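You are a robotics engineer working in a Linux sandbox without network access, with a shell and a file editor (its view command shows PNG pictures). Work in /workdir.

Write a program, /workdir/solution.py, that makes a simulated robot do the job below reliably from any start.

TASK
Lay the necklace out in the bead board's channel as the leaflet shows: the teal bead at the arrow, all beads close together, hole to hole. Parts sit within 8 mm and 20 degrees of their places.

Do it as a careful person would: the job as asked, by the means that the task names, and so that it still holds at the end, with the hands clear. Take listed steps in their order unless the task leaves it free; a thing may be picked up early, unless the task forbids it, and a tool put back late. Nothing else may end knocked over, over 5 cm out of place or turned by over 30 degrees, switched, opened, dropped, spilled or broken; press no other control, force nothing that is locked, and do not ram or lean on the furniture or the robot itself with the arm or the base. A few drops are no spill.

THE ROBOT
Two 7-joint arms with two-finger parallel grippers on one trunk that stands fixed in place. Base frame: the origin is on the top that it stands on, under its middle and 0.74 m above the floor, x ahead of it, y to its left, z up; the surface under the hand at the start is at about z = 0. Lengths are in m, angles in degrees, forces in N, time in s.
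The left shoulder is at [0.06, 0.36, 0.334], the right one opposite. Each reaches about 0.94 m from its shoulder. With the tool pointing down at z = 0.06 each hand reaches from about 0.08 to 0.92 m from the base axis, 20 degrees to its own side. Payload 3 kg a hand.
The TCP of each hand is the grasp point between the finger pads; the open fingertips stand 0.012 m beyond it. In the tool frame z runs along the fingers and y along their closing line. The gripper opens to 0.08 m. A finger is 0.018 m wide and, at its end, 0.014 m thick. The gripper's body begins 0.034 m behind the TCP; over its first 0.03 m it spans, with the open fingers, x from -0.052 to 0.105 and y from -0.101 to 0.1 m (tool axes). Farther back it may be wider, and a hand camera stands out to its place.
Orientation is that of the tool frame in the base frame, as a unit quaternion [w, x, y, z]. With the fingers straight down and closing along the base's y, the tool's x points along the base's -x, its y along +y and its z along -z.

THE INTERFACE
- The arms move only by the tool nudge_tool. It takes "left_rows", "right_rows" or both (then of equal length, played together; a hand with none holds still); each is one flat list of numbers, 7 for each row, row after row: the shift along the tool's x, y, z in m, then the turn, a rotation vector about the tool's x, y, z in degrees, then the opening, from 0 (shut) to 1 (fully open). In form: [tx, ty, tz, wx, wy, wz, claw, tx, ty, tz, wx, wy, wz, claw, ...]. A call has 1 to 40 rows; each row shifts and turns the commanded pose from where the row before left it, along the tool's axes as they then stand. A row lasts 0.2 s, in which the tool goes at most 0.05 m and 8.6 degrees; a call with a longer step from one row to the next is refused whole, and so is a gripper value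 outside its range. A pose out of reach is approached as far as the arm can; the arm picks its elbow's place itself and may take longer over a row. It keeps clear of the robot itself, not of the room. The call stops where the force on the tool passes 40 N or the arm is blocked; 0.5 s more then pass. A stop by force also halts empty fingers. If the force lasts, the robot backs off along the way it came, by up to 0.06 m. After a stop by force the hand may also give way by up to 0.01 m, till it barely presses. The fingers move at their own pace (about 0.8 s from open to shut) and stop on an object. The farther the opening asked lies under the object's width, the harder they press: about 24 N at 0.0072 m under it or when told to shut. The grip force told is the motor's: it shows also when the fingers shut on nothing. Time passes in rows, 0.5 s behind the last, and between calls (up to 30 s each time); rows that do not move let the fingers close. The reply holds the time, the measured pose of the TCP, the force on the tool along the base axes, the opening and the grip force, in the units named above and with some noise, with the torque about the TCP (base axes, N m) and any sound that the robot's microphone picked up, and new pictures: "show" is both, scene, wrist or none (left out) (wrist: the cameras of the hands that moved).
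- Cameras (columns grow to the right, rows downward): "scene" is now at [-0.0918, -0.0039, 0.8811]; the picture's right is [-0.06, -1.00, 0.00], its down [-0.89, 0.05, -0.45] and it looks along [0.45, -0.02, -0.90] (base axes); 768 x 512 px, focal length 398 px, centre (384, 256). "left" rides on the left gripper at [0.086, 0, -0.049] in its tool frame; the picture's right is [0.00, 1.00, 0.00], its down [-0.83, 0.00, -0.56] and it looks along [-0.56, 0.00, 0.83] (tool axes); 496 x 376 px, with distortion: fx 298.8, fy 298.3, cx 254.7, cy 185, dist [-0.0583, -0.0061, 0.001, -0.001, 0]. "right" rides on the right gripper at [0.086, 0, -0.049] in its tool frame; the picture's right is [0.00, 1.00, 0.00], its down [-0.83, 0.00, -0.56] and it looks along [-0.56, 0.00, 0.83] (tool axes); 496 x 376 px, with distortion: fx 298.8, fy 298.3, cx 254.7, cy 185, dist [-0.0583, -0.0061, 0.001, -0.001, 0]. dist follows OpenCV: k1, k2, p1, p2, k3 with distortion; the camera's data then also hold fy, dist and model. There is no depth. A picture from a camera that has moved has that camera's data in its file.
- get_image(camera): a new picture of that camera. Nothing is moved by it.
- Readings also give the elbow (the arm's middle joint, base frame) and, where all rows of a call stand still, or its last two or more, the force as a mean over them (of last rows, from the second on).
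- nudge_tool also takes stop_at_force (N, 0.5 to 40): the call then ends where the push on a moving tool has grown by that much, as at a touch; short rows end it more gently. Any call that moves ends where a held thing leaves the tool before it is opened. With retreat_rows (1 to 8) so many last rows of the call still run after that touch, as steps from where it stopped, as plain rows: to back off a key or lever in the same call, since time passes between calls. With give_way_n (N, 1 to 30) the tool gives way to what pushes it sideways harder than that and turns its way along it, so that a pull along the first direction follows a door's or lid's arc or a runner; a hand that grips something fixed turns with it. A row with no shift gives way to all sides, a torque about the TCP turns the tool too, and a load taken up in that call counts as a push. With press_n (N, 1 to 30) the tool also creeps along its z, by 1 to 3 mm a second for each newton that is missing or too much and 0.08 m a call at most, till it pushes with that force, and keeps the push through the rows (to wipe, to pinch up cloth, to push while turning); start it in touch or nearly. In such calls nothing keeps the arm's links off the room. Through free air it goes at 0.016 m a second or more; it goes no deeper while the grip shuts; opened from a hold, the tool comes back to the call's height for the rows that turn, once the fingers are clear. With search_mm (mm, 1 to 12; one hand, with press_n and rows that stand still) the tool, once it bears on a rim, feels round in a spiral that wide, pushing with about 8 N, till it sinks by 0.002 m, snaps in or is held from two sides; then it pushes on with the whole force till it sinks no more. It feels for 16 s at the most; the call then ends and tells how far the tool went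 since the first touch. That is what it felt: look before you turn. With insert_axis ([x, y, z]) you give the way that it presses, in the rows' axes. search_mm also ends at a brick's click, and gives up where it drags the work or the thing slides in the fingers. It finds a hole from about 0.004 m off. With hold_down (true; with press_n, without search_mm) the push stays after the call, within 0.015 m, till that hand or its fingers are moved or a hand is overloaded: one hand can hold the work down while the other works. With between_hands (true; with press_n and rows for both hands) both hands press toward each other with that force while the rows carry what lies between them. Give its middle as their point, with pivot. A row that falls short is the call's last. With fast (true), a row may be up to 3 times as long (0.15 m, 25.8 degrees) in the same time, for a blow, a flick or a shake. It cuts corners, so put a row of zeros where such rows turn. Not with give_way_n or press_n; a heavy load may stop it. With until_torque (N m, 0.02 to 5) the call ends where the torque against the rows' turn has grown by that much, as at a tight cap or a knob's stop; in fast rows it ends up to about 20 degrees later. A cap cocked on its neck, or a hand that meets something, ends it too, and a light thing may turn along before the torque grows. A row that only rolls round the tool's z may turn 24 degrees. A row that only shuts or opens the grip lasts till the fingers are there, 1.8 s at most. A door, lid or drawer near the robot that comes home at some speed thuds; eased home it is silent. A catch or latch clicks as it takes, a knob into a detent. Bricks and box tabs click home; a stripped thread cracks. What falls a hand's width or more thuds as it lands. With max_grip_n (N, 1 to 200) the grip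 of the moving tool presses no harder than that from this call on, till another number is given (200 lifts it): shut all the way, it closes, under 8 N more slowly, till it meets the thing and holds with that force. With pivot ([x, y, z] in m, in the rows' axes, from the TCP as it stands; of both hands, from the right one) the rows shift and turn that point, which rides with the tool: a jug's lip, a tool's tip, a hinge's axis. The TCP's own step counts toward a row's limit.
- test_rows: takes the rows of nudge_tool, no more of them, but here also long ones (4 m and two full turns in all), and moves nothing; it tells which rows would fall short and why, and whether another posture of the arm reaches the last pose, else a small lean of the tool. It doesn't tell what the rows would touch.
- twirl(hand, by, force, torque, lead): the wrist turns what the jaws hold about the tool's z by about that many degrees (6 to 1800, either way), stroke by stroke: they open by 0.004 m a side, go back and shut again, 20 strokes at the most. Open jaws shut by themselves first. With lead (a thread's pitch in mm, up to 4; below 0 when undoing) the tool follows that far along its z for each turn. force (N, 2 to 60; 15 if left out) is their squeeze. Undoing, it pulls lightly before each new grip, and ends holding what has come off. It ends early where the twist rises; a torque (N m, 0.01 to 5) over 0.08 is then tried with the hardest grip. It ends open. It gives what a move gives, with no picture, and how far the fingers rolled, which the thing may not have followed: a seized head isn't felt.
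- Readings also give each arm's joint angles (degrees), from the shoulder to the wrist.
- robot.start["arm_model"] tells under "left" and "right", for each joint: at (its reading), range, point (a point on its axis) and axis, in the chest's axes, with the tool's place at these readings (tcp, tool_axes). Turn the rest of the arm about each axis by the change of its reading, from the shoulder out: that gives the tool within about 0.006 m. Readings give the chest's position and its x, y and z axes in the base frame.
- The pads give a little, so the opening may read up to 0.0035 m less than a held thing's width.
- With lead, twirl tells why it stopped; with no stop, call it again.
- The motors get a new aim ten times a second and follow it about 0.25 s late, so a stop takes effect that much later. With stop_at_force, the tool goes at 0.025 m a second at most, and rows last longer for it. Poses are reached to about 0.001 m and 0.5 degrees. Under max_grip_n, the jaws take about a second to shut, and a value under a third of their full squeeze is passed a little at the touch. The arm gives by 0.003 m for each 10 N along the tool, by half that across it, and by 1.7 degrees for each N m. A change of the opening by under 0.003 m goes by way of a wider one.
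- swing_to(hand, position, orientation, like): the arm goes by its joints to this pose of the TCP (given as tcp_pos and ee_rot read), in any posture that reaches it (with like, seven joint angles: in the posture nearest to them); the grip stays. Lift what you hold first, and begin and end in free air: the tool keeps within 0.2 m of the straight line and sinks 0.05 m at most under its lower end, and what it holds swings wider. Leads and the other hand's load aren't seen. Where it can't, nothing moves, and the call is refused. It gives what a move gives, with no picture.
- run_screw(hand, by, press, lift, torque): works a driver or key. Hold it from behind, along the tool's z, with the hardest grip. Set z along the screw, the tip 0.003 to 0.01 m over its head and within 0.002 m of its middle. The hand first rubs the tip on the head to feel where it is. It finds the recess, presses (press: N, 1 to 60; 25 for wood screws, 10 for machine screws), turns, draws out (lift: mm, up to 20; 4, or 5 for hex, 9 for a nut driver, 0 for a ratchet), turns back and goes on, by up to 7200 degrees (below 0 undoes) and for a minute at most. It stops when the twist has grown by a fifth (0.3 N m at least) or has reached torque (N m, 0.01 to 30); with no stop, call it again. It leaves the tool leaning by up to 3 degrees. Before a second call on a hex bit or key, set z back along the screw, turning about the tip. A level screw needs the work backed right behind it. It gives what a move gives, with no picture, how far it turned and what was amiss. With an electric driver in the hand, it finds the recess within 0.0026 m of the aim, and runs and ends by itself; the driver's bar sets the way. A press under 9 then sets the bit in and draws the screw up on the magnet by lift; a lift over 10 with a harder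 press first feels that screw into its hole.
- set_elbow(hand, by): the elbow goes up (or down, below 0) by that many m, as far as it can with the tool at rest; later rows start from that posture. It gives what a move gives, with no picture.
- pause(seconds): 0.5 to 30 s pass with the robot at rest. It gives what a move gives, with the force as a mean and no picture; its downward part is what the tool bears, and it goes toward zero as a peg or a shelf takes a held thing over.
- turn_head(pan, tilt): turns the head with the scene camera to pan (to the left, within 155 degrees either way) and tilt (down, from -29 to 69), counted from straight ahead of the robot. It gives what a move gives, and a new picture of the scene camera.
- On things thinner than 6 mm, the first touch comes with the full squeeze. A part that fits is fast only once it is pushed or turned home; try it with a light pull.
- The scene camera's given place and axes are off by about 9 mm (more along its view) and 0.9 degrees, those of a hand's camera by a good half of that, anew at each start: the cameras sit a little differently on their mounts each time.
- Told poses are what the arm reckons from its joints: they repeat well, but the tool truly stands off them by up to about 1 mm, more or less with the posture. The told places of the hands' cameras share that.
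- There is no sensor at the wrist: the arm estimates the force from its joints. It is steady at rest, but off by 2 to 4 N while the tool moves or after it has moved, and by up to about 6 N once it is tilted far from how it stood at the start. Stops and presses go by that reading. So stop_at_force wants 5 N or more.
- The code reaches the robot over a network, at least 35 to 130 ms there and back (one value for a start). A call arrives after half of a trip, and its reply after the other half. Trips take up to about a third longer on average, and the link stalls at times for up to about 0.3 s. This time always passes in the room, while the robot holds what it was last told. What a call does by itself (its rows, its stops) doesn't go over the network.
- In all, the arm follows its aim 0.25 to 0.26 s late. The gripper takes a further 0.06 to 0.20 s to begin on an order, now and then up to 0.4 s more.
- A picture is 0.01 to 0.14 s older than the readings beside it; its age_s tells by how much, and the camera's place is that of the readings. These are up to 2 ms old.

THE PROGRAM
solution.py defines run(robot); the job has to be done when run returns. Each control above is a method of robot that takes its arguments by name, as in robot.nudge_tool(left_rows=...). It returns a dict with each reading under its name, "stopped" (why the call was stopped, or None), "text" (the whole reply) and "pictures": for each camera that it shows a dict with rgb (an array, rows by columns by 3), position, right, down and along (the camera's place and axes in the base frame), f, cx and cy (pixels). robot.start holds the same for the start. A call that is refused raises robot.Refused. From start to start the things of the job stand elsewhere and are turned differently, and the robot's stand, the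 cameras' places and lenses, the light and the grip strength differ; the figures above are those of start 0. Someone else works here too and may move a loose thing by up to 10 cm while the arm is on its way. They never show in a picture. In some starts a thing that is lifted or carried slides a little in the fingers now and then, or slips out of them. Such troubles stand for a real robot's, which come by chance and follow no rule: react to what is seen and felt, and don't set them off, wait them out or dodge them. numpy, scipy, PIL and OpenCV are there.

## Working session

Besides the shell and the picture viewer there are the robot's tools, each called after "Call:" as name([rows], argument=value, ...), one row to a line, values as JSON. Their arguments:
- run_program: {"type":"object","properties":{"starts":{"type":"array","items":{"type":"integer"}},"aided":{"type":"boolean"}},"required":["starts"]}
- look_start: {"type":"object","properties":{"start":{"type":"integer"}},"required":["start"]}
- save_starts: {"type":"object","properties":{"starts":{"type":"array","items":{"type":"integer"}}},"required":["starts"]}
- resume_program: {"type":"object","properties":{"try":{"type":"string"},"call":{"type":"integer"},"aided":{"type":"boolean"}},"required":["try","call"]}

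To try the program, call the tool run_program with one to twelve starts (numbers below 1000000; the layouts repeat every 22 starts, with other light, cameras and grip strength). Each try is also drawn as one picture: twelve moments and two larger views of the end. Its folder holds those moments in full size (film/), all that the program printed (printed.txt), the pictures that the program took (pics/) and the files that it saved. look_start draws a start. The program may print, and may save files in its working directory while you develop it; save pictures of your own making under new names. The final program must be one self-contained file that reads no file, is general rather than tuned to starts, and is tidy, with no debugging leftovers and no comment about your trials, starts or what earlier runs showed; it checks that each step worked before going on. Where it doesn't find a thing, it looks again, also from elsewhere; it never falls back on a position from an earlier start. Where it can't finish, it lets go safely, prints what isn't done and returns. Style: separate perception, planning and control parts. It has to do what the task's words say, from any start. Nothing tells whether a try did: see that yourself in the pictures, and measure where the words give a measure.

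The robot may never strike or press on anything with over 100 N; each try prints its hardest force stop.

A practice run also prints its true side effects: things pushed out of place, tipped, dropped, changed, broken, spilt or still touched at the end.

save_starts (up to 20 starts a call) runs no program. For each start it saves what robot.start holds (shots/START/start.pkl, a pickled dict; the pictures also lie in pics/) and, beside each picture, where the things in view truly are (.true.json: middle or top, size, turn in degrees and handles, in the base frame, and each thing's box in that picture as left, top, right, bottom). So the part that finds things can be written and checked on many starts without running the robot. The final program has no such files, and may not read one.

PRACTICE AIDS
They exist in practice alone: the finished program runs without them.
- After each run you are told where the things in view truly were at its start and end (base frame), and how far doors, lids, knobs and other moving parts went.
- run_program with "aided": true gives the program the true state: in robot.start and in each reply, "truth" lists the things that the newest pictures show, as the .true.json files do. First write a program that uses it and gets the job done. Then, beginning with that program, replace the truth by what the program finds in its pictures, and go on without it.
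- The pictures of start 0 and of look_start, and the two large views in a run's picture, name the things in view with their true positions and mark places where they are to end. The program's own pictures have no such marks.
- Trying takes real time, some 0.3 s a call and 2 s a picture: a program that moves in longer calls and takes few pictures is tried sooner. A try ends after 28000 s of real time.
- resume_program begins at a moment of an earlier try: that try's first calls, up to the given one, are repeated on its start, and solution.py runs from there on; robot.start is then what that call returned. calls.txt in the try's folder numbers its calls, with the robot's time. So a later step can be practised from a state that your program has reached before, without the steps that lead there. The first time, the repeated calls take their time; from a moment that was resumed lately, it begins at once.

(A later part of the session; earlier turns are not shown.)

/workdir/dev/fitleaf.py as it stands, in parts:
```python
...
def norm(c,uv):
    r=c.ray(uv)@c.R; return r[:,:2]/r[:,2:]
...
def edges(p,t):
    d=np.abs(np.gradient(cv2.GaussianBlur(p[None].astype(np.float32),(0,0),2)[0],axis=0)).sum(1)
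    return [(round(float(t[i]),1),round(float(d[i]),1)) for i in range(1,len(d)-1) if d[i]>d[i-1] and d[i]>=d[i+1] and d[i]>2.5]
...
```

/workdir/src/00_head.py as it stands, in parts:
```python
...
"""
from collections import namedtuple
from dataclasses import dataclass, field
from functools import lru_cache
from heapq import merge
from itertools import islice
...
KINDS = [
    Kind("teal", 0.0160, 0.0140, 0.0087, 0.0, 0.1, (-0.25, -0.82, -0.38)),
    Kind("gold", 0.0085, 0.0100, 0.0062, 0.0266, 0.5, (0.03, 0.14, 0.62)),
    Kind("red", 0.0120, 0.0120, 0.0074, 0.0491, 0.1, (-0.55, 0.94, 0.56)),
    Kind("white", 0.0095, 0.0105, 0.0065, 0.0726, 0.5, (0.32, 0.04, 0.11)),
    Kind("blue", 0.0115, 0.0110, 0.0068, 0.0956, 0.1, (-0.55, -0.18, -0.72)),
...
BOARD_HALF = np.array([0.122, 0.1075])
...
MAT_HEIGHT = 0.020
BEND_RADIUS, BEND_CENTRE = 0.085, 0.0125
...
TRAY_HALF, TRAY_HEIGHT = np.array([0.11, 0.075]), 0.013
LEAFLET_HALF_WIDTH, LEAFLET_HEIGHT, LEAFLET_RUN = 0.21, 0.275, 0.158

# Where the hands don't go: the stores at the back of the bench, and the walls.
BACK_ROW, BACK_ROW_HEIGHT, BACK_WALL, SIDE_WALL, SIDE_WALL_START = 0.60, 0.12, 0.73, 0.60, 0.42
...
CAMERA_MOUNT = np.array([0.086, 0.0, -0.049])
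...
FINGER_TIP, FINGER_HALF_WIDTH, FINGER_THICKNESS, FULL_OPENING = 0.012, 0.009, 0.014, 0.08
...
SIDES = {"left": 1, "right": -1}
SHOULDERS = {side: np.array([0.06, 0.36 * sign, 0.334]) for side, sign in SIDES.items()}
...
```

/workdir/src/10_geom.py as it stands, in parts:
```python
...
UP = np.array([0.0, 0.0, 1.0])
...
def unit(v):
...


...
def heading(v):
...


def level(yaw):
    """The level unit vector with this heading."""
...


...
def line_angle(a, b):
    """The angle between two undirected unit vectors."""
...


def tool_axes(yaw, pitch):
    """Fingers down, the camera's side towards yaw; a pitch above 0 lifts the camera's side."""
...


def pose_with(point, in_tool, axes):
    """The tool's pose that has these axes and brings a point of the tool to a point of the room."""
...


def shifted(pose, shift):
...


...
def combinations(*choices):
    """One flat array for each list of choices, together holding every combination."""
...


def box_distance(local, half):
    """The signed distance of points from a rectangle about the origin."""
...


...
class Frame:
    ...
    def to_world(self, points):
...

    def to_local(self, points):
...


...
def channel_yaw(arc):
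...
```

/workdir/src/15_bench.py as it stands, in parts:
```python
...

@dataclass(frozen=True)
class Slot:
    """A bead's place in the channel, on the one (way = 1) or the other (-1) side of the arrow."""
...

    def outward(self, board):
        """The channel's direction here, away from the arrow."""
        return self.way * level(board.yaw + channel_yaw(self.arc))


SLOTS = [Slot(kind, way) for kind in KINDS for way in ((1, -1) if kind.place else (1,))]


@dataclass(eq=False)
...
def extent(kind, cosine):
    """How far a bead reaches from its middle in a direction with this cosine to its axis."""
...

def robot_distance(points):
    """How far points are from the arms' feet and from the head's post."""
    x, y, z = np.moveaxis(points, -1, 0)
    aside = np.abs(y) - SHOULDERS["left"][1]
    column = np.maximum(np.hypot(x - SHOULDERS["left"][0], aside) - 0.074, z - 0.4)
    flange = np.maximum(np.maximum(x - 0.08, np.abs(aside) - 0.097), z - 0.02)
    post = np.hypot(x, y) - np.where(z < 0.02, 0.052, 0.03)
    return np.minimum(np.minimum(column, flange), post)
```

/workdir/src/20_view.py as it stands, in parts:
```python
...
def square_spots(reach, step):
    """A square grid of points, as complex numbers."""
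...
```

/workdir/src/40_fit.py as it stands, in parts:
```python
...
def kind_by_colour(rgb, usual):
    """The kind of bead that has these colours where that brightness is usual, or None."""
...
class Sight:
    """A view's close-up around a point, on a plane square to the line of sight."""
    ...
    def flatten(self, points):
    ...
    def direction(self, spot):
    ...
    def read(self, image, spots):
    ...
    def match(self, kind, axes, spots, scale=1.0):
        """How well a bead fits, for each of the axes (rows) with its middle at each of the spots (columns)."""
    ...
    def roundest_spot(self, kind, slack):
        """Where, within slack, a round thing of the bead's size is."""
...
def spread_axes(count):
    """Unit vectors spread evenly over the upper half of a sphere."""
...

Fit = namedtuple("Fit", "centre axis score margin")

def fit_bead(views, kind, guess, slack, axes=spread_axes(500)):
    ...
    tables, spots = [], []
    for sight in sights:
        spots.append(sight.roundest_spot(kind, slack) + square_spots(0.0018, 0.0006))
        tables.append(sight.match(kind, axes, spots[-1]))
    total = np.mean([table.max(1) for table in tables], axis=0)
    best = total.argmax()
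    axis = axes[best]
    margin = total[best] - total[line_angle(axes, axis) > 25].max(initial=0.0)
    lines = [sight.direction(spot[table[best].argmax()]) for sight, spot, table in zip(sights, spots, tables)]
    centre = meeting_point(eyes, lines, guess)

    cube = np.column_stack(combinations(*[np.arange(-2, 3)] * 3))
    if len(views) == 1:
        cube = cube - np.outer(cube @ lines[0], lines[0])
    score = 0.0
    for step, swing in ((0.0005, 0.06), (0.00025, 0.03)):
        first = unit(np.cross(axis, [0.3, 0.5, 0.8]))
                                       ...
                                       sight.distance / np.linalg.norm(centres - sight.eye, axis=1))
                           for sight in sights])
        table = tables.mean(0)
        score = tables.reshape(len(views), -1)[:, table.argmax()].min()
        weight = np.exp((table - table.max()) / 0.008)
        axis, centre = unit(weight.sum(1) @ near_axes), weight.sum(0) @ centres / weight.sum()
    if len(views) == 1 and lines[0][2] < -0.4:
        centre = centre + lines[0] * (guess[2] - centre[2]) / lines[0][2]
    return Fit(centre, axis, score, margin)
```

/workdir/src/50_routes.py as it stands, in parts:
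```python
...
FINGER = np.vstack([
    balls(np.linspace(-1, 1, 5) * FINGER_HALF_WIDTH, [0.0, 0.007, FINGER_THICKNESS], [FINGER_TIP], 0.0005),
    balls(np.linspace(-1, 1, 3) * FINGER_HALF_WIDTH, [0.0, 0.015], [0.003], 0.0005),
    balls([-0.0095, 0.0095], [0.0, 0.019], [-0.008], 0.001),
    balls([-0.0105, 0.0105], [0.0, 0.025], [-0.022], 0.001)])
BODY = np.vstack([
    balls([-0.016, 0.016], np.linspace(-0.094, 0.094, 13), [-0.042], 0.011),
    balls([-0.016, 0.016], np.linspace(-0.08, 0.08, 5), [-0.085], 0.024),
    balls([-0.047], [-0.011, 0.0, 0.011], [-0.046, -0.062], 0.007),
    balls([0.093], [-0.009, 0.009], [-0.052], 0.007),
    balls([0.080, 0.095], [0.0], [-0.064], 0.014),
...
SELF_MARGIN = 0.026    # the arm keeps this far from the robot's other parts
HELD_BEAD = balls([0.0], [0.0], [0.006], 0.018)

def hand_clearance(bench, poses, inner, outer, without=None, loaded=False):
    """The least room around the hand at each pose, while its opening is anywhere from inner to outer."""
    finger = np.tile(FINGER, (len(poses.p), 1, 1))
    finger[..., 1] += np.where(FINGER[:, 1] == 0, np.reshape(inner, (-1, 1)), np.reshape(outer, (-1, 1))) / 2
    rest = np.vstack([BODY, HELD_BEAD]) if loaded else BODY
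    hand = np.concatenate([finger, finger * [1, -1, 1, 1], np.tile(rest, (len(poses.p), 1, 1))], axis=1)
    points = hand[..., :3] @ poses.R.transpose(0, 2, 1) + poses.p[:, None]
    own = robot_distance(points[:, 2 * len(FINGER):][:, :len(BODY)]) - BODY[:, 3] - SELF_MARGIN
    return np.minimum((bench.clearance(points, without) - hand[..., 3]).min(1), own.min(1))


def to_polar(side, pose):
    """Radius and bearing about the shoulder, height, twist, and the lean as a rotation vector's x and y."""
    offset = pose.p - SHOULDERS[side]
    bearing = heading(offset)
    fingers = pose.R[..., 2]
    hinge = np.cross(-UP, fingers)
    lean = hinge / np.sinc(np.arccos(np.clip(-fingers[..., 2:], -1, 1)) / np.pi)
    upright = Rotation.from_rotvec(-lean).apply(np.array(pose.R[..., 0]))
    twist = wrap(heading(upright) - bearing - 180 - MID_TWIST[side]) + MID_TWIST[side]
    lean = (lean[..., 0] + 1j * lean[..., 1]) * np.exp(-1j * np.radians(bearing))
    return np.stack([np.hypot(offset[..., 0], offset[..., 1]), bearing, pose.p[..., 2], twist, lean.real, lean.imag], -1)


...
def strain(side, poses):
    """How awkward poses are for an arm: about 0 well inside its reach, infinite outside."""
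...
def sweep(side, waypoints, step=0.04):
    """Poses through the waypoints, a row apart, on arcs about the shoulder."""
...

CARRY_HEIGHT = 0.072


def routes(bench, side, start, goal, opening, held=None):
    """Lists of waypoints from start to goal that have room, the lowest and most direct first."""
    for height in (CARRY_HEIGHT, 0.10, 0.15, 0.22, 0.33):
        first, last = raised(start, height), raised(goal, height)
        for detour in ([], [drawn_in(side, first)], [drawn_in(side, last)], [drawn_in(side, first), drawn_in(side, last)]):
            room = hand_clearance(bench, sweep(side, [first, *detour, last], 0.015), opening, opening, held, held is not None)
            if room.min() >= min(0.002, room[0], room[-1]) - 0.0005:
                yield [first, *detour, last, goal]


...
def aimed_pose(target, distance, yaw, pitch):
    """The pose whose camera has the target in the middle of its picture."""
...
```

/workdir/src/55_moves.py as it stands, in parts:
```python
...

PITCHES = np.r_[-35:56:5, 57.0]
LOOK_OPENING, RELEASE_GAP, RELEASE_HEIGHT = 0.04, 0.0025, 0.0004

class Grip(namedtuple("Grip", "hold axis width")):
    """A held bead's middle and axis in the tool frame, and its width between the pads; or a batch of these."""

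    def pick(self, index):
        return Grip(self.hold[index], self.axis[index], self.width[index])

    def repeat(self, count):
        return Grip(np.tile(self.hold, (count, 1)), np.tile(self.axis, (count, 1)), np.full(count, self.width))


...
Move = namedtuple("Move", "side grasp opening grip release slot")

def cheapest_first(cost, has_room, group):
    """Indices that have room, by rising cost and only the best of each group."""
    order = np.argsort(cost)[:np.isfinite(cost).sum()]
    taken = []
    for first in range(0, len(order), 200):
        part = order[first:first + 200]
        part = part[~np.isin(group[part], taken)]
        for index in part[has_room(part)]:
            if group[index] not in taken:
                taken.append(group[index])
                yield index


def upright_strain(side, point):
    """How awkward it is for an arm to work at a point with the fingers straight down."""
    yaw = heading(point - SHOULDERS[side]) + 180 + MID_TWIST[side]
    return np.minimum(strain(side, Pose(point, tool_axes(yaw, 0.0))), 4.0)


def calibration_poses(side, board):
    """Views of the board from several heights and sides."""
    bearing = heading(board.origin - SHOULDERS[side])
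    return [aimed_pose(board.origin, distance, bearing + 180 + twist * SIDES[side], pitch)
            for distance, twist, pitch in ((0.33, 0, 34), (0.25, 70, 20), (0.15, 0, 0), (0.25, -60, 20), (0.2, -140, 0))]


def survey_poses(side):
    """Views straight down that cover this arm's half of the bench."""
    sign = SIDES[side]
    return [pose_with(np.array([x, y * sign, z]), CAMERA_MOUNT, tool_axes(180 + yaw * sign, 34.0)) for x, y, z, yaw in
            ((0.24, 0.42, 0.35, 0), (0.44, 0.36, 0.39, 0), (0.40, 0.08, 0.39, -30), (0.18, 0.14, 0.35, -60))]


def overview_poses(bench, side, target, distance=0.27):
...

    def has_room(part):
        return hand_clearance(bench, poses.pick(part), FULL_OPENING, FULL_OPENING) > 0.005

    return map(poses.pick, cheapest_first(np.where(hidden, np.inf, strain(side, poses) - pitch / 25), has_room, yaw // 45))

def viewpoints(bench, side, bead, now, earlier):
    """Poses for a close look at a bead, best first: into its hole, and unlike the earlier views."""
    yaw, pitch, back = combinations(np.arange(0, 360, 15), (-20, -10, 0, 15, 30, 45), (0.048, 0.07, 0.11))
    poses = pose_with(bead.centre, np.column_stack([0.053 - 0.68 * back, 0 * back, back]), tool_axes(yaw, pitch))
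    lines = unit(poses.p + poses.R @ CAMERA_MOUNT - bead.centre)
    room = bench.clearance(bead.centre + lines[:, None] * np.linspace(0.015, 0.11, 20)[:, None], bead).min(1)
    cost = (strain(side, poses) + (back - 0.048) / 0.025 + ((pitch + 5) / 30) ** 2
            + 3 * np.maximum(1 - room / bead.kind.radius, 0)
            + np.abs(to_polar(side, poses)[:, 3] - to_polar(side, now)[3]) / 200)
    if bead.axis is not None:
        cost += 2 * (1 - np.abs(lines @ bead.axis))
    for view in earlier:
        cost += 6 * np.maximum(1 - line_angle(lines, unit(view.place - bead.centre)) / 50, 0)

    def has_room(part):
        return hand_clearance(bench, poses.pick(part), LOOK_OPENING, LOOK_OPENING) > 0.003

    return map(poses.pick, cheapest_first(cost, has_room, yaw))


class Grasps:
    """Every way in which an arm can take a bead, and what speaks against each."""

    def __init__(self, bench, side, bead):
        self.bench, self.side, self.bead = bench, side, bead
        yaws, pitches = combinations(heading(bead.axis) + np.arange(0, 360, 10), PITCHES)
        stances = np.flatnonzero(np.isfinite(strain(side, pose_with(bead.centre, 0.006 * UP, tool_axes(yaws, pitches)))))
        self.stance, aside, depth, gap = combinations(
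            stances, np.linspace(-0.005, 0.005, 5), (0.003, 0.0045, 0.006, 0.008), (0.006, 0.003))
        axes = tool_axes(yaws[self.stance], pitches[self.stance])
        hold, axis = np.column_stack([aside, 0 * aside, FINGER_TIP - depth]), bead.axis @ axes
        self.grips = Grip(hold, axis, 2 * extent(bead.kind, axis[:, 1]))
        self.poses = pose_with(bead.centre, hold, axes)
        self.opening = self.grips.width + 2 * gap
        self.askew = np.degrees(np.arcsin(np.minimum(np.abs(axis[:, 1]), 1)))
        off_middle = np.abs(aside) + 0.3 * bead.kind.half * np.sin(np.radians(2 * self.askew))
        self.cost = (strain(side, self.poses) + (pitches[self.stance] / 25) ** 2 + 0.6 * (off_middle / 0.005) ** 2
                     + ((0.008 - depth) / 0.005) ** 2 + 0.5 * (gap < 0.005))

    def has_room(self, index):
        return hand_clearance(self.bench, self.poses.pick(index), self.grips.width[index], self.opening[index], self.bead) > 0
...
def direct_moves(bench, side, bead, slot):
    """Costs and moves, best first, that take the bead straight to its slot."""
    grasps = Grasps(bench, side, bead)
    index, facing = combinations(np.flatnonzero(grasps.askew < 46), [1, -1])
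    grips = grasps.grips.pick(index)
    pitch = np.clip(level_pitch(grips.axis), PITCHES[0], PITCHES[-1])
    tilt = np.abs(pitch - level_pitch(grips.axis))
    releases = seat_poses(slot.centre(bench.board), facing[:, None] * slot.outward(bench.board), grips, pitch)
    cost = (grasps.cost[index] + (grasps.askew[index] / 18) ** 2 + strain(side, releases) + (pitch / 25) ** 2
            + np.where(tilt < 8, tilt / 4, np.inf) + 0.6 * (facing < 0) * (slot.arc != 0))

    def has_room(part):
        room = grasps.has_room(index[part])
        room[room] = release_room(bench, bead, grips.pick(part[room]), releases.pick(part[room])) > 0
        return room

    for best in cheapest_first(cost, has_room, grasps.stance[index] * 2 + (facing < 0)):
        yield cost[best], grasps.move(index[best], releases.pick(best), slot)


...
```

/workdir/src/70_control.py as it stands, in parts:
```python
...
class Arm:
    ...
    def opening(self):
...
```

```bash
cd /workdir && cp -r src src_015 && python3 - <<'E'
def sub(p,a,b,n=1):
    s=open(p).read(); assert s.count(a)>=1,(p,a); open(p,'w').write(s.replace(a,b) if n==0 else s.replace(a,b,n))
def cut(p,start,end,new):
    s=open(p).read(); i=s.index(start); j=s.index(end,i) if end else len(s); open(p,'w').write(s[:i]+new+s[j:])

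sub('src/00_head.py','from collections import namedtuple','from collections import Counter, namedtuple')
sub('src/00_head.py','from heapq import merge','from heapq import heappop, heappush, merge')
sub('src/00_head.py','''LEAFLET_HALF_WIDTH, LEAFLET_HEIGHT, LEAFLET_RUN = 0.21, 0.275, 0.158
''','''LEAFLET_HALF_WIDTH, LEAFLET_HEIGHT, LEAFLET_RUN = 0.21, 0.275, 0.158
BACK_HALF = 0.40    # where the part of the bench begins in which the leaflet stands
''')

sub('src/15_bench.py','''SLOTS = [Slot(kind, way) for kind in KINDS for way in ((1, -1) if kind.place else (1,))]
''','''SLOTS = [Slot(kind, way) for kind in KINDS for way in ((1, -1) if kind.place else (1,))]
ROW = sorted(SLOTS, key=lambda slot: slot.arc)
''')
sub('src/15_bench.py','''    def outward(self, board):
        """The channel's direction here, away from the arrow."""
        return self.way * level(board.yaw + channel_yaw(self.arc))
''','''    def direction(self, board):
        """The channel's direction here, towards its right end."""
        return level(board.yaw + channel_yaw(self.arc))
''')
cut('src/15_bench.py','@dataclass\nclass Bench:','def robot_distance','''# How far things may be off their supposed places.
HEIGHT_DOUBT, BEAD_DOUBT, EDGE_DOUBT, LEAFLET_DOUBT = 0.0005, 0.0012, 0.002, 0.004


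@dataclass
class Bench:
    """The things on the bench, and the poses at which a hand has had a mishap."""
    board: Frame = None
    leaflet: Frame = None
    trays: list = field(default_factory=list)
    beads: list = field(default_factory=list)
    mishaps: list = field(default_factory=list)

    def bead_in(self, slot):
        return next((bead for bead in self.beads if bead.slot == slot), None)

    def empty_slots(self):
        return [slot for slot in SLOTS if not self.bead_in(slot)]

    def slabs(self):
        """The board and the trays: their tops' frames and their half sizes."""
        return [(tray, TRAY_HALF) for tray in self.trays] + ([(self.board, BOARD_HALF)] if self.board else [])

    def ground(self, point):
        """The height of what lies under a point."""
        return max([0.0] + [frame.origin[2] for frame, half in self.slabs()
                            if box_distance(frame.to_local(point)[:2], half) < 0])

    def leaflet_distance(self, points):
        """How far points are from the leaflet; until it is found, from anywhere it may stand."""
        if self.leaflet:
            back, aside, up = np.moveaxis(self.leaflet.to_local(points), -1, 0)
        else:
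            back, aside, up = points[..., 0] - BACK_HALF, 0.0, points[..., 2]
        front = (up * LEAFLET_RUN - back * LEAFLET_HEIGHT) / np.hypot(LEAFLET_RUN, LEAFLET_HEIGHT)
        return np.maximum(front, np.maximum(np.abs(aside) - LEAFLET_HALF_WIDTH, up - LEAFLET_HEIGHT))

    def hides(self, point, eye):
        """Whether the leaflet or the robot stands between a point and the eye."""
        line = np.linspace(point, eye, 40)
        return self.leaflet_distance(line).min() < 0 or robot_distance(line).min() < 0

    def room(self, points, radii, without=None):
        """The gap between balls and the things on the bench, as a multiple of the doubt about those."""
        x, y, z = np.moveaxis(points, -1, 0)
        radii = np.broadcast_to(radii, z.shape)
        stores = np.maximum(BACK_ROW - x, z - BACK_ROW_HEIGHT)
        walls = np.maximum(np.minimum(BACK_WALL - x, SIDE_WALL - np.abs(y)), SIDE_WALL_START - x)
        room = (np.minimum(self.leaflet_distance(points), np.minimum(stores, walls)) - radii) / LEAFLET_DOUBT
        room = np.minimum(room, np.minimum((z - radii) / HEIGHT_DOUBT, (robot_distance(points) - radii) / EDGE_DOUBT))
        for frame, half in self.slabs():
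            local = frame.to_local(points)
            beside, above = box_distance(local[..., :2], half) - radii, local[..., 2] - radii
            room = np.minimum(room, np.maximum(beside / EDGE_DOUBT, above / HEIGHT_DOUBT))
        low = np.nonzero(z - radii < 0.06)
        for bead in self.beads:
            if bead is not without:
                near = tuple(np.compress(np.hypot(x[low] - bead.centre[0], y[low] - bead.centre[1]) < 0.045, low, 1))
                room[near] = np.minimum(room[near], (bead.distance(points[near]) - radii[near]) / BEAD_DOUBT)
        return room

    def wariness(self, poses):
        """How much poses are like those of earlier mishaps."""
        total = np.zeros(len(poses.p))
        for mishap in self.mishaps:
            turned = np.hypot(line_angle(poses.R[..., 1], mishap.R[:, 1]), line_angle(poses.R[..., 2], mishap.R[:, 2]))
            total += 4 * np.exp(-(np.linalg.norm(poses.p - mishap.p, axis=1) / 0.012) ** 2 - (turned / 20) ** 2)
        return total


''')

# ---- routes
cut('src/50_routes.py','def hand_clearance','def to_polar','''def hand_room(bench, poses, inner, outer, without=None, loaded=False):
    """The least room around the hand at each pose, while its opening is anywhere from inner to outer."""
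    finger = np.tile(FINGER, (len(poses.p), 1, 1))
    finger[..., 1] += np.where(FINGER[:, 1] == 0, np.reshape(inner, (-1, 1)), np.reshape(outer, (-1, 1))) / 2
    rest = np.vstack([BODY, HELD_BEAD]) if loaded else BODY
    hand = np.concatenate([finger, finger * [1, -1, 1, 1], np.tile(rest, (len(poses.p), 1, 1))], axis=1)
    points = hand[..., :3] @ poses.R.transpose(0, 2, 1) + poses.p[:, None]
    own = robot_distance(points[:, 2 * len(FINGER):][:, :len(BODY)]) - BODY[:, 3] - SELF_MARGIN
    return np.minimum(bench.room(points, hand[..., 3], without).min(1), own.min(1) / HEIGHT_DOUBT)


''')
sub('src/50_routes.py','''            room = hand_clearance(bench, sweep(side, [first, *detour, last], 0.015), opening, opening, held, held is not None)
            if room.min() >= min(0.002, room[0], room[-1]) - 0.0005:''','''            room = hand_room(bench, sweep(side, [first, *detour, last], 0.015), opening, opening, held, held is not None)
            if room.min() >= min(AMPLE_ROOM, room[0], room[-1]) - 0.3:''')
sub('src/50_routes.py','CARRY_HEIGHT = 0.072\n','CARRY_HEIGHT, AMPLE_ROOM = 0.072, 3.0\n')

# ---- fit
cut('src/40_fit.py','Fit = namedtuple','    lines = [sight','''Fit = namedtuple("Fit", "centre axis seen margin")
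AXES = spread_axes(500)
LEAST_SCORE, PLAIN_LEAD = 0.3, 0.05


def fit_bead(views, kind, guess, slack, likely_axis=None):
    """Fit the bead's outline, end face and hole to views of it; a single view leaves it at the guess's height.

    Another axis than the likely one needs a plain lead.  The margin is the lead over any clearly other axis.
    """
    size = np.hypot(kind.half, kind.face) + 0.005
    sights = [Sight(view, guess, size + slack) for view in views]
    eyes = [sight.eye for sight in sights]
    tables, spots = [], []
    for sight in sights:
        spots.append(sight.roundest_spot(kind, slack) + square_spots(0.0018, 0.0006))
        tables.append(sight.match(kind, AXES, spots[-1]))
    total = np.mean([table.max(1) for table in tables], axis=0)
    if likely_axis is not None:
        total += PLAIN_LEAD * np.exp(-(line_angle(AXES, likely_axis) / 15) ** 2)
    best = total.argmax()
    axis = AXES[best]
    margin = total[best] - total[line_angle(AXES, axis) > 25].max()
''')
cut('src/40_fit.py','    return Fit(centre, axis, score, margin)',None,'''    middle = sights[-1].read(sights[-1].rgb, sights[-1].flatten(centre) + square_spots(0.004, 0.001))
    fit = Fit(centre, axis, score > LEAST_SCORE and kind_by_colour(middle, views[-1].brightness) is kind, margin)
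    SCORE[0] = score
    return fit


def has_slid(view, kind, grip):
    """Whether a held bead is plainly seen off its supposed place in the fingers."""
    tool = view.tool
    sight = Sight(view, tool.p + tool.R @ grip.hold, np.hypot(kind.half, kind.face) + 0.013)
    down, aside = combinations(np.linspace(-0.008, 0.008, 33), (-0.0004, 0.0, 0.0004))
    centres = sight.point + np.outer(down, unit(np.cross(tool.R[:, 1], sight.ray))) + np.outer(aside, tool.R[:, 1])
    table = sight.match(kind, AXES, sight.flatten(centres))
    supposed = table[line_angle(AXES, tool.R @ grip.axis) < 10][:, np.abs(down) < 0.0016]
    best = np.unravel_index(table.argmax(), table.shape)
    say("  slid? lead %.2f sc %.2f shift %.1f %.1f angle %.0f" % (table.max() - supposed.max(), table.max(), down[best[1]] * 1e3, aside[best[1]] * 1e3, line_angle(AXES[best[0]], tool.R @ grip.axis)))
    return table.max() - supposed.max() > PLAIN_LEAD
''')

# ---- moves
p='src/55_moves.py'
cut(p,'PITCHES = ','class Grip','''PITCHES = np.r_[-38.0, -35:51:5, 53, 56, 59]
LOOK_OPENING, RELEASE_GAP, RELEASE_HEIGHT, SLIDE = 0.04, 0.0025, 0.0004, 0.005


''')
cut(p,'def cheapest_first','def upright_strain','''def cheapest_first(cost, room_of, group):
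    """Costs and indices by rising cost, tight room counting as a cost; only the best of each group."""
    order = np.argsort(cost)[:np.isfinite(cost).sum()]
    waiting, taken = [], []
    while len(order):
        part, order = order[:300], order[300:]
        part = part[~np.isin(group[part], taken)]
        for index, room in zip(part, room_of(part)):
            if room > -0.7:
                heappush(waiting, (cost[index] + 1.5 * max(2 - room, 0) ** 2, index))
        while waiting and (not len(order) or waiting[0][0] <= cost[order[0]]):
            total, index = heappop(waiting)
            if group[index] not in taken:
                taken.append(group[index])
                yield total, index


def roomy_poses(bench, poses, cost, opening, group):
    """Those of the poses that leave ample room, best first."""
    def room_of(part):
        return np.where(hand_room(bench, poses.pick(part), opening, opening) > AMPLE_ROOM, np.inf, -np.inf)

    return (poses.pick(index) for _, index in cheapest_first(cost, room_of, group))


''')
cut(p,'def calibration_poses','def survey_poses','''def calibration_poses(side, board, twist):
    """Views of the board from several heights and sides, all turned by the twist."""
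    yaw = heading(board.origin - SHOULDERS[side]) + 180
    return [aimed_pose(board.origin, distance, yaw + (around + twist) * SIDES[side], pitch)
            for distance, around, pitch in ((0.33, 0, 34), (0.25, 70, 20), (0.15, 0, 0), (0.25, -60, 20), (0.2, -140, 0))]


''')
cut(p,'''
    def has_room(part):
        return hand_clearance(bench, poses.pick(part), FULL_OPENING''','def viewpoints','''    return roomy_poses(bench, poses, np.where(hidden, np.inf, strain(side, poses) - pitch / 25), FULL_OPENING, yaw // 45)


''')
cut(p,'def viewpoints',None,'''def viewpoints(bench, side, bead, now, earlier):
    """Poses for a close look at a bead, best first: unlike the earlier views, and into its hole unless it is in the row."""
    yaw, pitch, back = combinations(np.arange(0, 360, 15), (-20, -10, 0, 15, 30, 45), (0.048, 0.07, 0.11, 0.16))
    poses = pose_with(bead.centre, np.column_stack([0.053 - 0.68 * back, 0 * back, back]), tool_axes(yaw, pitch))
    lines = unit(poses.p + poses.R @ CAMERA_MOUNT - bead.centre)
    sight = bead.centre + lines[:, None] * np.linspace(0.015, 0.11, 20)[:, None]
    cost = (strain(side, poses) + (back - 0.048) / 0.025 + ((pitch + 5) / 30) ** 2
            + np.abs(to_polar(side, poses)[:, 3] - to_polar(side, now)[3]) / 200)
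    for share in (0.3, 0.6, 0.9):
        cost += bench.room(sight, share * bead.kind.radius, bead).min(1) < 0
    if bead.axis is not None:
        cost += np.abs(lines @ bead.axis) * (2 if bead.slot else -2)
    for view in earlier:
        cost += 6 * np.maximum(1 - line_angle(lines, unit(view.place - bead.centre)) / 50, 0)
    return roomy_poses(bench, poses, cost, LOOK_OPENING, yaw)


class Grasps:
    """The ways in which an arm can take a bead, and what speaks against each; bold ones include the pads' edges."""

    def __init__(self, bench, side, bead, bold):
        self.bench, self.side, self.bead = bench, side, bead
        yaws, pitches = combinations(heading(bead.axis) + np.arange(0, 360, 10), PITCHES)
        stances = np.flatnonzero(np.isfinite(strain(side, pose_with(bead.centre, 0.006 * UP, tool_axes(yaws, pitches)))))
        self.stance, aside, depth, gap = combinations(
            stances, np.arange(-2 - bold, 3 + bold) * 0.0025, (0.008, 0.006, 0.0045, 0.003, 0.001)[:4 + bold], (0.006, 0.003))
        axes = tool_axes(yaws[self.stance], pitches[self.stance])
        hold, axis = np.column_stack([aside, 0 * aside, FINGER_TIP - depth]), bead.axis @ axes
        self.grips = Grip(hold, axis, 2 * extent(bead.kind, axis[:, 1]))
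        self.poses = pose_with(bead.centre, hold, axes)
        self.opening = self.grips.width + 2 * gap
        self.askew = np.degrees(np.arcsin(np.minimum(np.abs(axis[:, 1]), 1)))
        off_middle = np.abs(aside) + 0.3 * bead.kind.half * np.sin(np.radians(2 * self.askew))
        self.cost = (strain(side, self.poses) + bench.wariness(self.poses) + (pitches[self.stance] / 25) ** 2
                     + 0.6 * (off_middle / 0.005) ** 3 + ((0.008 - depth) / 0.005) ** 3 + 0.5 * (gap < 0.005))

    def room(self, index):
        return hand_room(self.bench, self.poses.pick(index), self.grips.width[index], self.opening[index], self.bead)

    def move(self, index, release, slot):
        return Move(self.side, self.poses.pick(index), self.opening[index], self.grips.pick(index), release, slot)


def release_room(bench, bead, grips, poses):
    return hand_room(bench, poses, grips.width - 0.0015, grips.width + 2 * RELEASE_GAP, bead)


def level_pitch(axis):
    """The tool's pitch at which a held bead's axis is level."""
    return (np.degrees(np.arctan2(axis[..., 2], axis[..., 0])) + 90) % 180 - 90


def seat_poses(centre, direction, grips, pitch):
    """The poses that bring held beads to a centre, the camera's end of their axes towards a direction."""
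    axis = np.einsum("...ij,...j->...i", tool_axes(0.0, pitch), grips.axis)
    yaw = heading(direction) - heading(axis * np.where(axis[..., :1] < 0, -1, 1))
    return pose_with(centre + UP * RELEASE_HEIGHT, grips.hold, tool_axes(yaw, pitch))


def direct_moves(bench, side, bead, slot):
    """Costs and moves, best first, that take the bead straight to its slot."""
    grasps = Grasps(bench, side, bead, bold=False)
    index, facing = combinations(np.flatnonzero(grasps.askew < 46), [1, -1])
    grips = grasps.grips.pick(index)
    pitch = np.clip(level_pitch(grips.axis), PITCHES[0], PITCHES[-1])
    tilt = np.abs(pitch - level_pitch(grips.axis))
    releases = seat_poses(slot.centre(bench.board), facing[:, None] * slot.direction(bench.board), grips, pitch)
    cost = (grasps.cost[index] + (grasps.askew[index] / 18) ** 2 + strain(side, releases) + bench.wariness(releases)
            + (pitch / 25) ** 2 + np.where(tilt < 8, tilt / 4, np.inf) + 0.6 * (facing * slot.arc < 0))

    def room_of(part):
        room = release_room(bench, bead, grips.pick(part), releases.pick(part))
        room[room > -1] = np.minimum(room[room > -1], grasps.room(index[part[room > -1]]))
        return room

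    for total, best in cheapest_first(cost, room_of, grasps.stance[index] * 2 + (facing < 0)):
        yield total, grasps.move(index[best], releases.pick(best), slot)


def in_the_middle(board, points):
    """Whether points are over the mat's flat middle."""
    local = board.to_local(points)
    return (np.hypot(local[..., 0], np.minimum(local[..., 1] - BEND_CENTRE, 0)) < 0.048) & (local[..., 1] < 0.08)


def mat_releases(bench, side, bead, grip, slot):
    """Poses, best first, that lay a held bead on a free spot in the mat's flat middle."""
    local = np.column_stack(combinations(np.linspace(-0.04, 0.04, 5), np.linspace(-0.03, 0.07, 6)))
    spots = bench.board.to_world(local)
    ease = np.min([upright_strain(arm, spots) + upright_strain(arm, slot.centre(bench.board)) for arm in SIDES], axis=0)
    ease += np.where(in_the_middle(bench.board, spots), np.linalg.norm(local - [0.0, 0.02], axis=1) / 0.05, np.inf)
    for other in bench.beads:
        gap = np.linalg.norm((spots - other.centre)[:, :2], axis=1)
        ease += 2 * (gap < 0.01) if other is bead else np.where(gap < 0.028, np.inf, 3 * (gap < 0.042))

    spot, yaw, pitch = combinations(np.arange(len(spots)), np.arange(0, 360, 20), PITCHES)
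    axes = tool_axes(yaw, pitch)
    axis = axes @ grip.axis
    poses = pose_with(spots[spot] + UP * (extent(bead.kind, axis[:, 2:]) + RELEASE_HEIGHT), grip.hold, axes)
    cost = (strain(side, poses) + bench.wariness(poses) + ease[spot]
            + (axis[:, 2] / 0.3) ** 2 + (pitch / 30) ** 2 + 0.4 * axis[:, 1] ** 2)

    def room_of(part):
        return release_room(bench, bead, grip.repeat(len(part)), poses.pick(part))

    return (poses.pick(best) for _, best in cheapest_first(cost, room_of, yaw // 60))


def stopover_moves(bench, side, bead, slot):
    """Costs and moves, best first, that take the bead any way they can and lay it on the mat."""
    grasps = Grasps(bench, side, bead, bold=True)
    rise = np.abs(grasps.grips.axis @ tool_axes(0.0, PITCHES)[:, 2].T)
    cost = grasps.cost + 1.5 * np.sin(np.radians(2 * grasps.askew)) ** 2 + ((rise / 0.3) ** 2 + (PITCHES / 30) ** 2).min(1)
    for total, best in cheapest_first(cost, grasps.room, grasps.stance):
        for release in islice(mat_releases(bench, side, bead, grasps.grips.pick(best), slot), 2):
            yield total, grasps.move(best, release, None)


def plan_moves(bench, bead, slot, at_work):
    """Moves that bring the bead to its slot or else onto the mat, best first."""
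    def plans(planner, side, surcharge):
        surcharge += 0.4 * (side != at_work)
        yield surcharge, None
        for cost, move in islice(planner(bench, side, bead, slot), 24):
            yield surcharge + cost, move

    choices = [plans(stopover_moves, side, 100.0 if in_the_middle(bench.board, bead.centre) else 4.0) for side in SIDES]
    if bead.kind is slot.kind and not in_the_way(bench, slot, bead):
        choices += [plans(direct_moves, side, 0.0) for side in SIDES]
    return (move for _, move in merge(*choices, key=lambda plan: plan[0]) if move)


def in_the_way(bench, slot, bead):
    """The other loose beads that lie in a slot or too near it for the fingers."""
    def blocks(other):
        offset, along = other.centre - slot.centre(bench.board), slot.direction(bench.board)
        return (abs(offset @ along) < slot.kind.half + other.kind.half + SLIDE + 0.002
                and np.linalg.norm(np.cross(offset, along)) < slot.kind.radius + other.kind.radius + 0.02
                and bench.ground(other.centre) == MAT_HEIGHT and not in_the_middle(bench.board, other.centre))

    return [other for other in bench.beads if other is not bead and other.slot is None and blocks(other)]


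def hemming_in(bench, bead):
    """The loose beads close around a bead, the nearest first."""
    gaps = {other: np.linalg.norm(other.centre - bead.centre) for other in bench.beads if other is not bead and not other.slot}
    return [other for other in sorted(gaps, key=gaps.get) if gaps[other] < 0.06]


def candidates(bench, slot):
    """The loose beads for a slot: first the one that has less far to go here than to the slot opposite."""
    here, opposite = (Slot(slot.kind, way).centre(bench.board) for way in (slot.way, -slot.way))
    return sorted((bead for bead in bench.beads if bead.kind is slot.kind and bead.slot is None),
                  key=lambda bead: np.linalg.norm(bead.centre - here) / np.linalg.norm(bead.centre - opposite))


def neighbours(bench, slot):
    """The placed beads to the left and to the right of a slot; None for each that is missing."""
    index = ROW.index(slot)
    return [bench.bead_in(ROW[other]) if 0 <= other < len(ROW) else None for other in (index - 1, index + 1)]


def drift(board, bead):
    """How far a placed bead lies to the right of its place, along the channel."""
    return (bead.centre - bead.slot.centre(board)) @ bead.slot.direction(board)


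def cramping(bench, slot):
    """The neighbour that has to come out for a bead to fit between two others, if any."""
    left, right = neighbours(bench, slot)
    if left and right and drift(bench.board, left) - drift(bench.board, right) > 0.0015:
        return left if drift(bench.board, left) > -drift(bench.board, right) else right
    return None


def seating(bench, move):
    """The way down into a slot: beside a single neighbour and then up to it, or midway between two."""
    centre, along = move.slot.centre(bench.board), move.slot.direction(bench.board)
    pitch = np.degrees(np.arcsin(move.release.R[2, 0]))
    release = seat_poses(centre, along * np.sign(along @ move.release.R[:, 0]), move.grip, pitch)
    left, right = neighbours(bench, move.slot)
    if left and right:
        release = shifted(release, along * (drift(bench.board, left) + drift(bench.board, right)) / 2)
    landing = shifted(release, along * SLIDE * (bool(left) - bool(right)))
    return [shifted(landing, UP * 0.025), shifted(landing, UP * 0.0008), release]


def is_seated(board, slot, bead, lenient):
    """Whether a bead lies in the slot, well within what the job allows."""
    miss, angle = np.linalg.norm(bead.centre - slot.centre(board)), line_angle(bead.axis, slot.direction(board))
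    return miss < 0.0045 and angle < 15 if lenient else miss < 0.003 and angle < 11
''')
E
cat >> dev/lib.py <<'E'
SCORE=[0]
def say(*a): print(*a)
E
cd dev && sed -i 's/slot.outward/slot.direction/' e_plan.py && python3 e_spot.py | cut -c1-130
```

```text
0 19 maxerr [1.4 0.7 5. ] worst 0.54 gold minviews 1 false [] 3.5
14 19 maxerr [1.  0.9 2. ] worst 0.52 gold minviews 2 false [(0.4, 'gold')] 3.3
9 19 maxerr [1.5 1.3 3.6] worst 0.56 gold minviews 2 false [] 3.1
22 19 maxerr [2.7 2.3 3.8] worst 0.53 gold minviews 2 false [(0.41, 'gold'), (0.4, 'gold')] 2.8
23 19 maxerr [0.6 1.2 2.9] worst 0.55 gold minviews 2 false [(0.42, 'white'), (0.41, 'white')] 2.6
24 19 maxerr [2.5 3.7 2.4] worst 0.58 gold minviews 2 false [(0.42, 'gold')] 2.9
25 19 maxerr [1.5 1.5 3.4] worst 0.53 gold minviews 2 false [(0.47, 'orange')] 2.8
26 19 maxerr [2.4 1.6 4.1] worst 0.54 gold minviews 2 false [] 2.8
27 19 maxerr [1.8 1.6 4.1] worst 0.54 gold minviews 2 false [] 3.0
28 19 maxerr [1.3 2.1 3.1] worst 0.56 gold minviews 2 false [(0.42, 'gold'), (0.4, 'gold')] 2.8
29 19 maxerr [1.8 1.7 5. ] worst 0.51 gold minviews 2 false [(0.46, 'white')] 2.9
30 19 maxerr [1.5 1.4 4.5] worst 0.56 gold minviews 2 false [(0.41, 'gold'), (0.41, 'gold')] 2.8
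31 19 maxerr [0.9 1.7 4.2] worst 0.59 gold minviews 2 false [] 2.8
32 19 maxerr [1.5 1.1 3.4] worst 0.57 gold minviews 1 false [(0.41, 'gold')] 2.7
33 19 maxerr [1.8 2.4 4.5] worst 0.50 gold minviews 1 false [(0.42, 'white')] 2.8
34 19 maxerr [4.4 2.9 1.9] worst 0.56 gold minviews 2 false [(0.4, 'gold')] 2.7
35 19 maxerr [3.1 2.8 4.8] worst 0.56 gold minviews 1 false [(0.41, 'white')] 2.7
37 19 maxerr [0.9 1.  4. ] worst 0.58 gold minviews 2 false [(0.42, 'gold')] 2.7
38 19 maxerr [1.1 1.3 4. ] worst 0.55 gold minviews 2 false [(0.42, 'gold'), (0.41, 'gold')] 2.8
39 19 maxerr [1.5 1.7 4.4] worst 0.49 gold minviews 1 false [(0.65, 'pink'), (0.62, 'black')] 2.8
40 19 maxerr [1.8 1.5 3.8] worst 0.57 gold minviews 1 false [] 2.7
41 19 maxerr [1.3 1.1 2.1] worst 0.55 gold minviews 2 false [(0.42, 'gold'), (0.4, 'gold')] 2.9
42 19 maxerr [2.2 1.8 5.3] worst 0.54 gold minviews 1 false [] 2.8
43 19 maxerr [1.  1.4 4.2] worst 0.58 gold minviews 2 false [(0.42, 'gold')] 3.3
```

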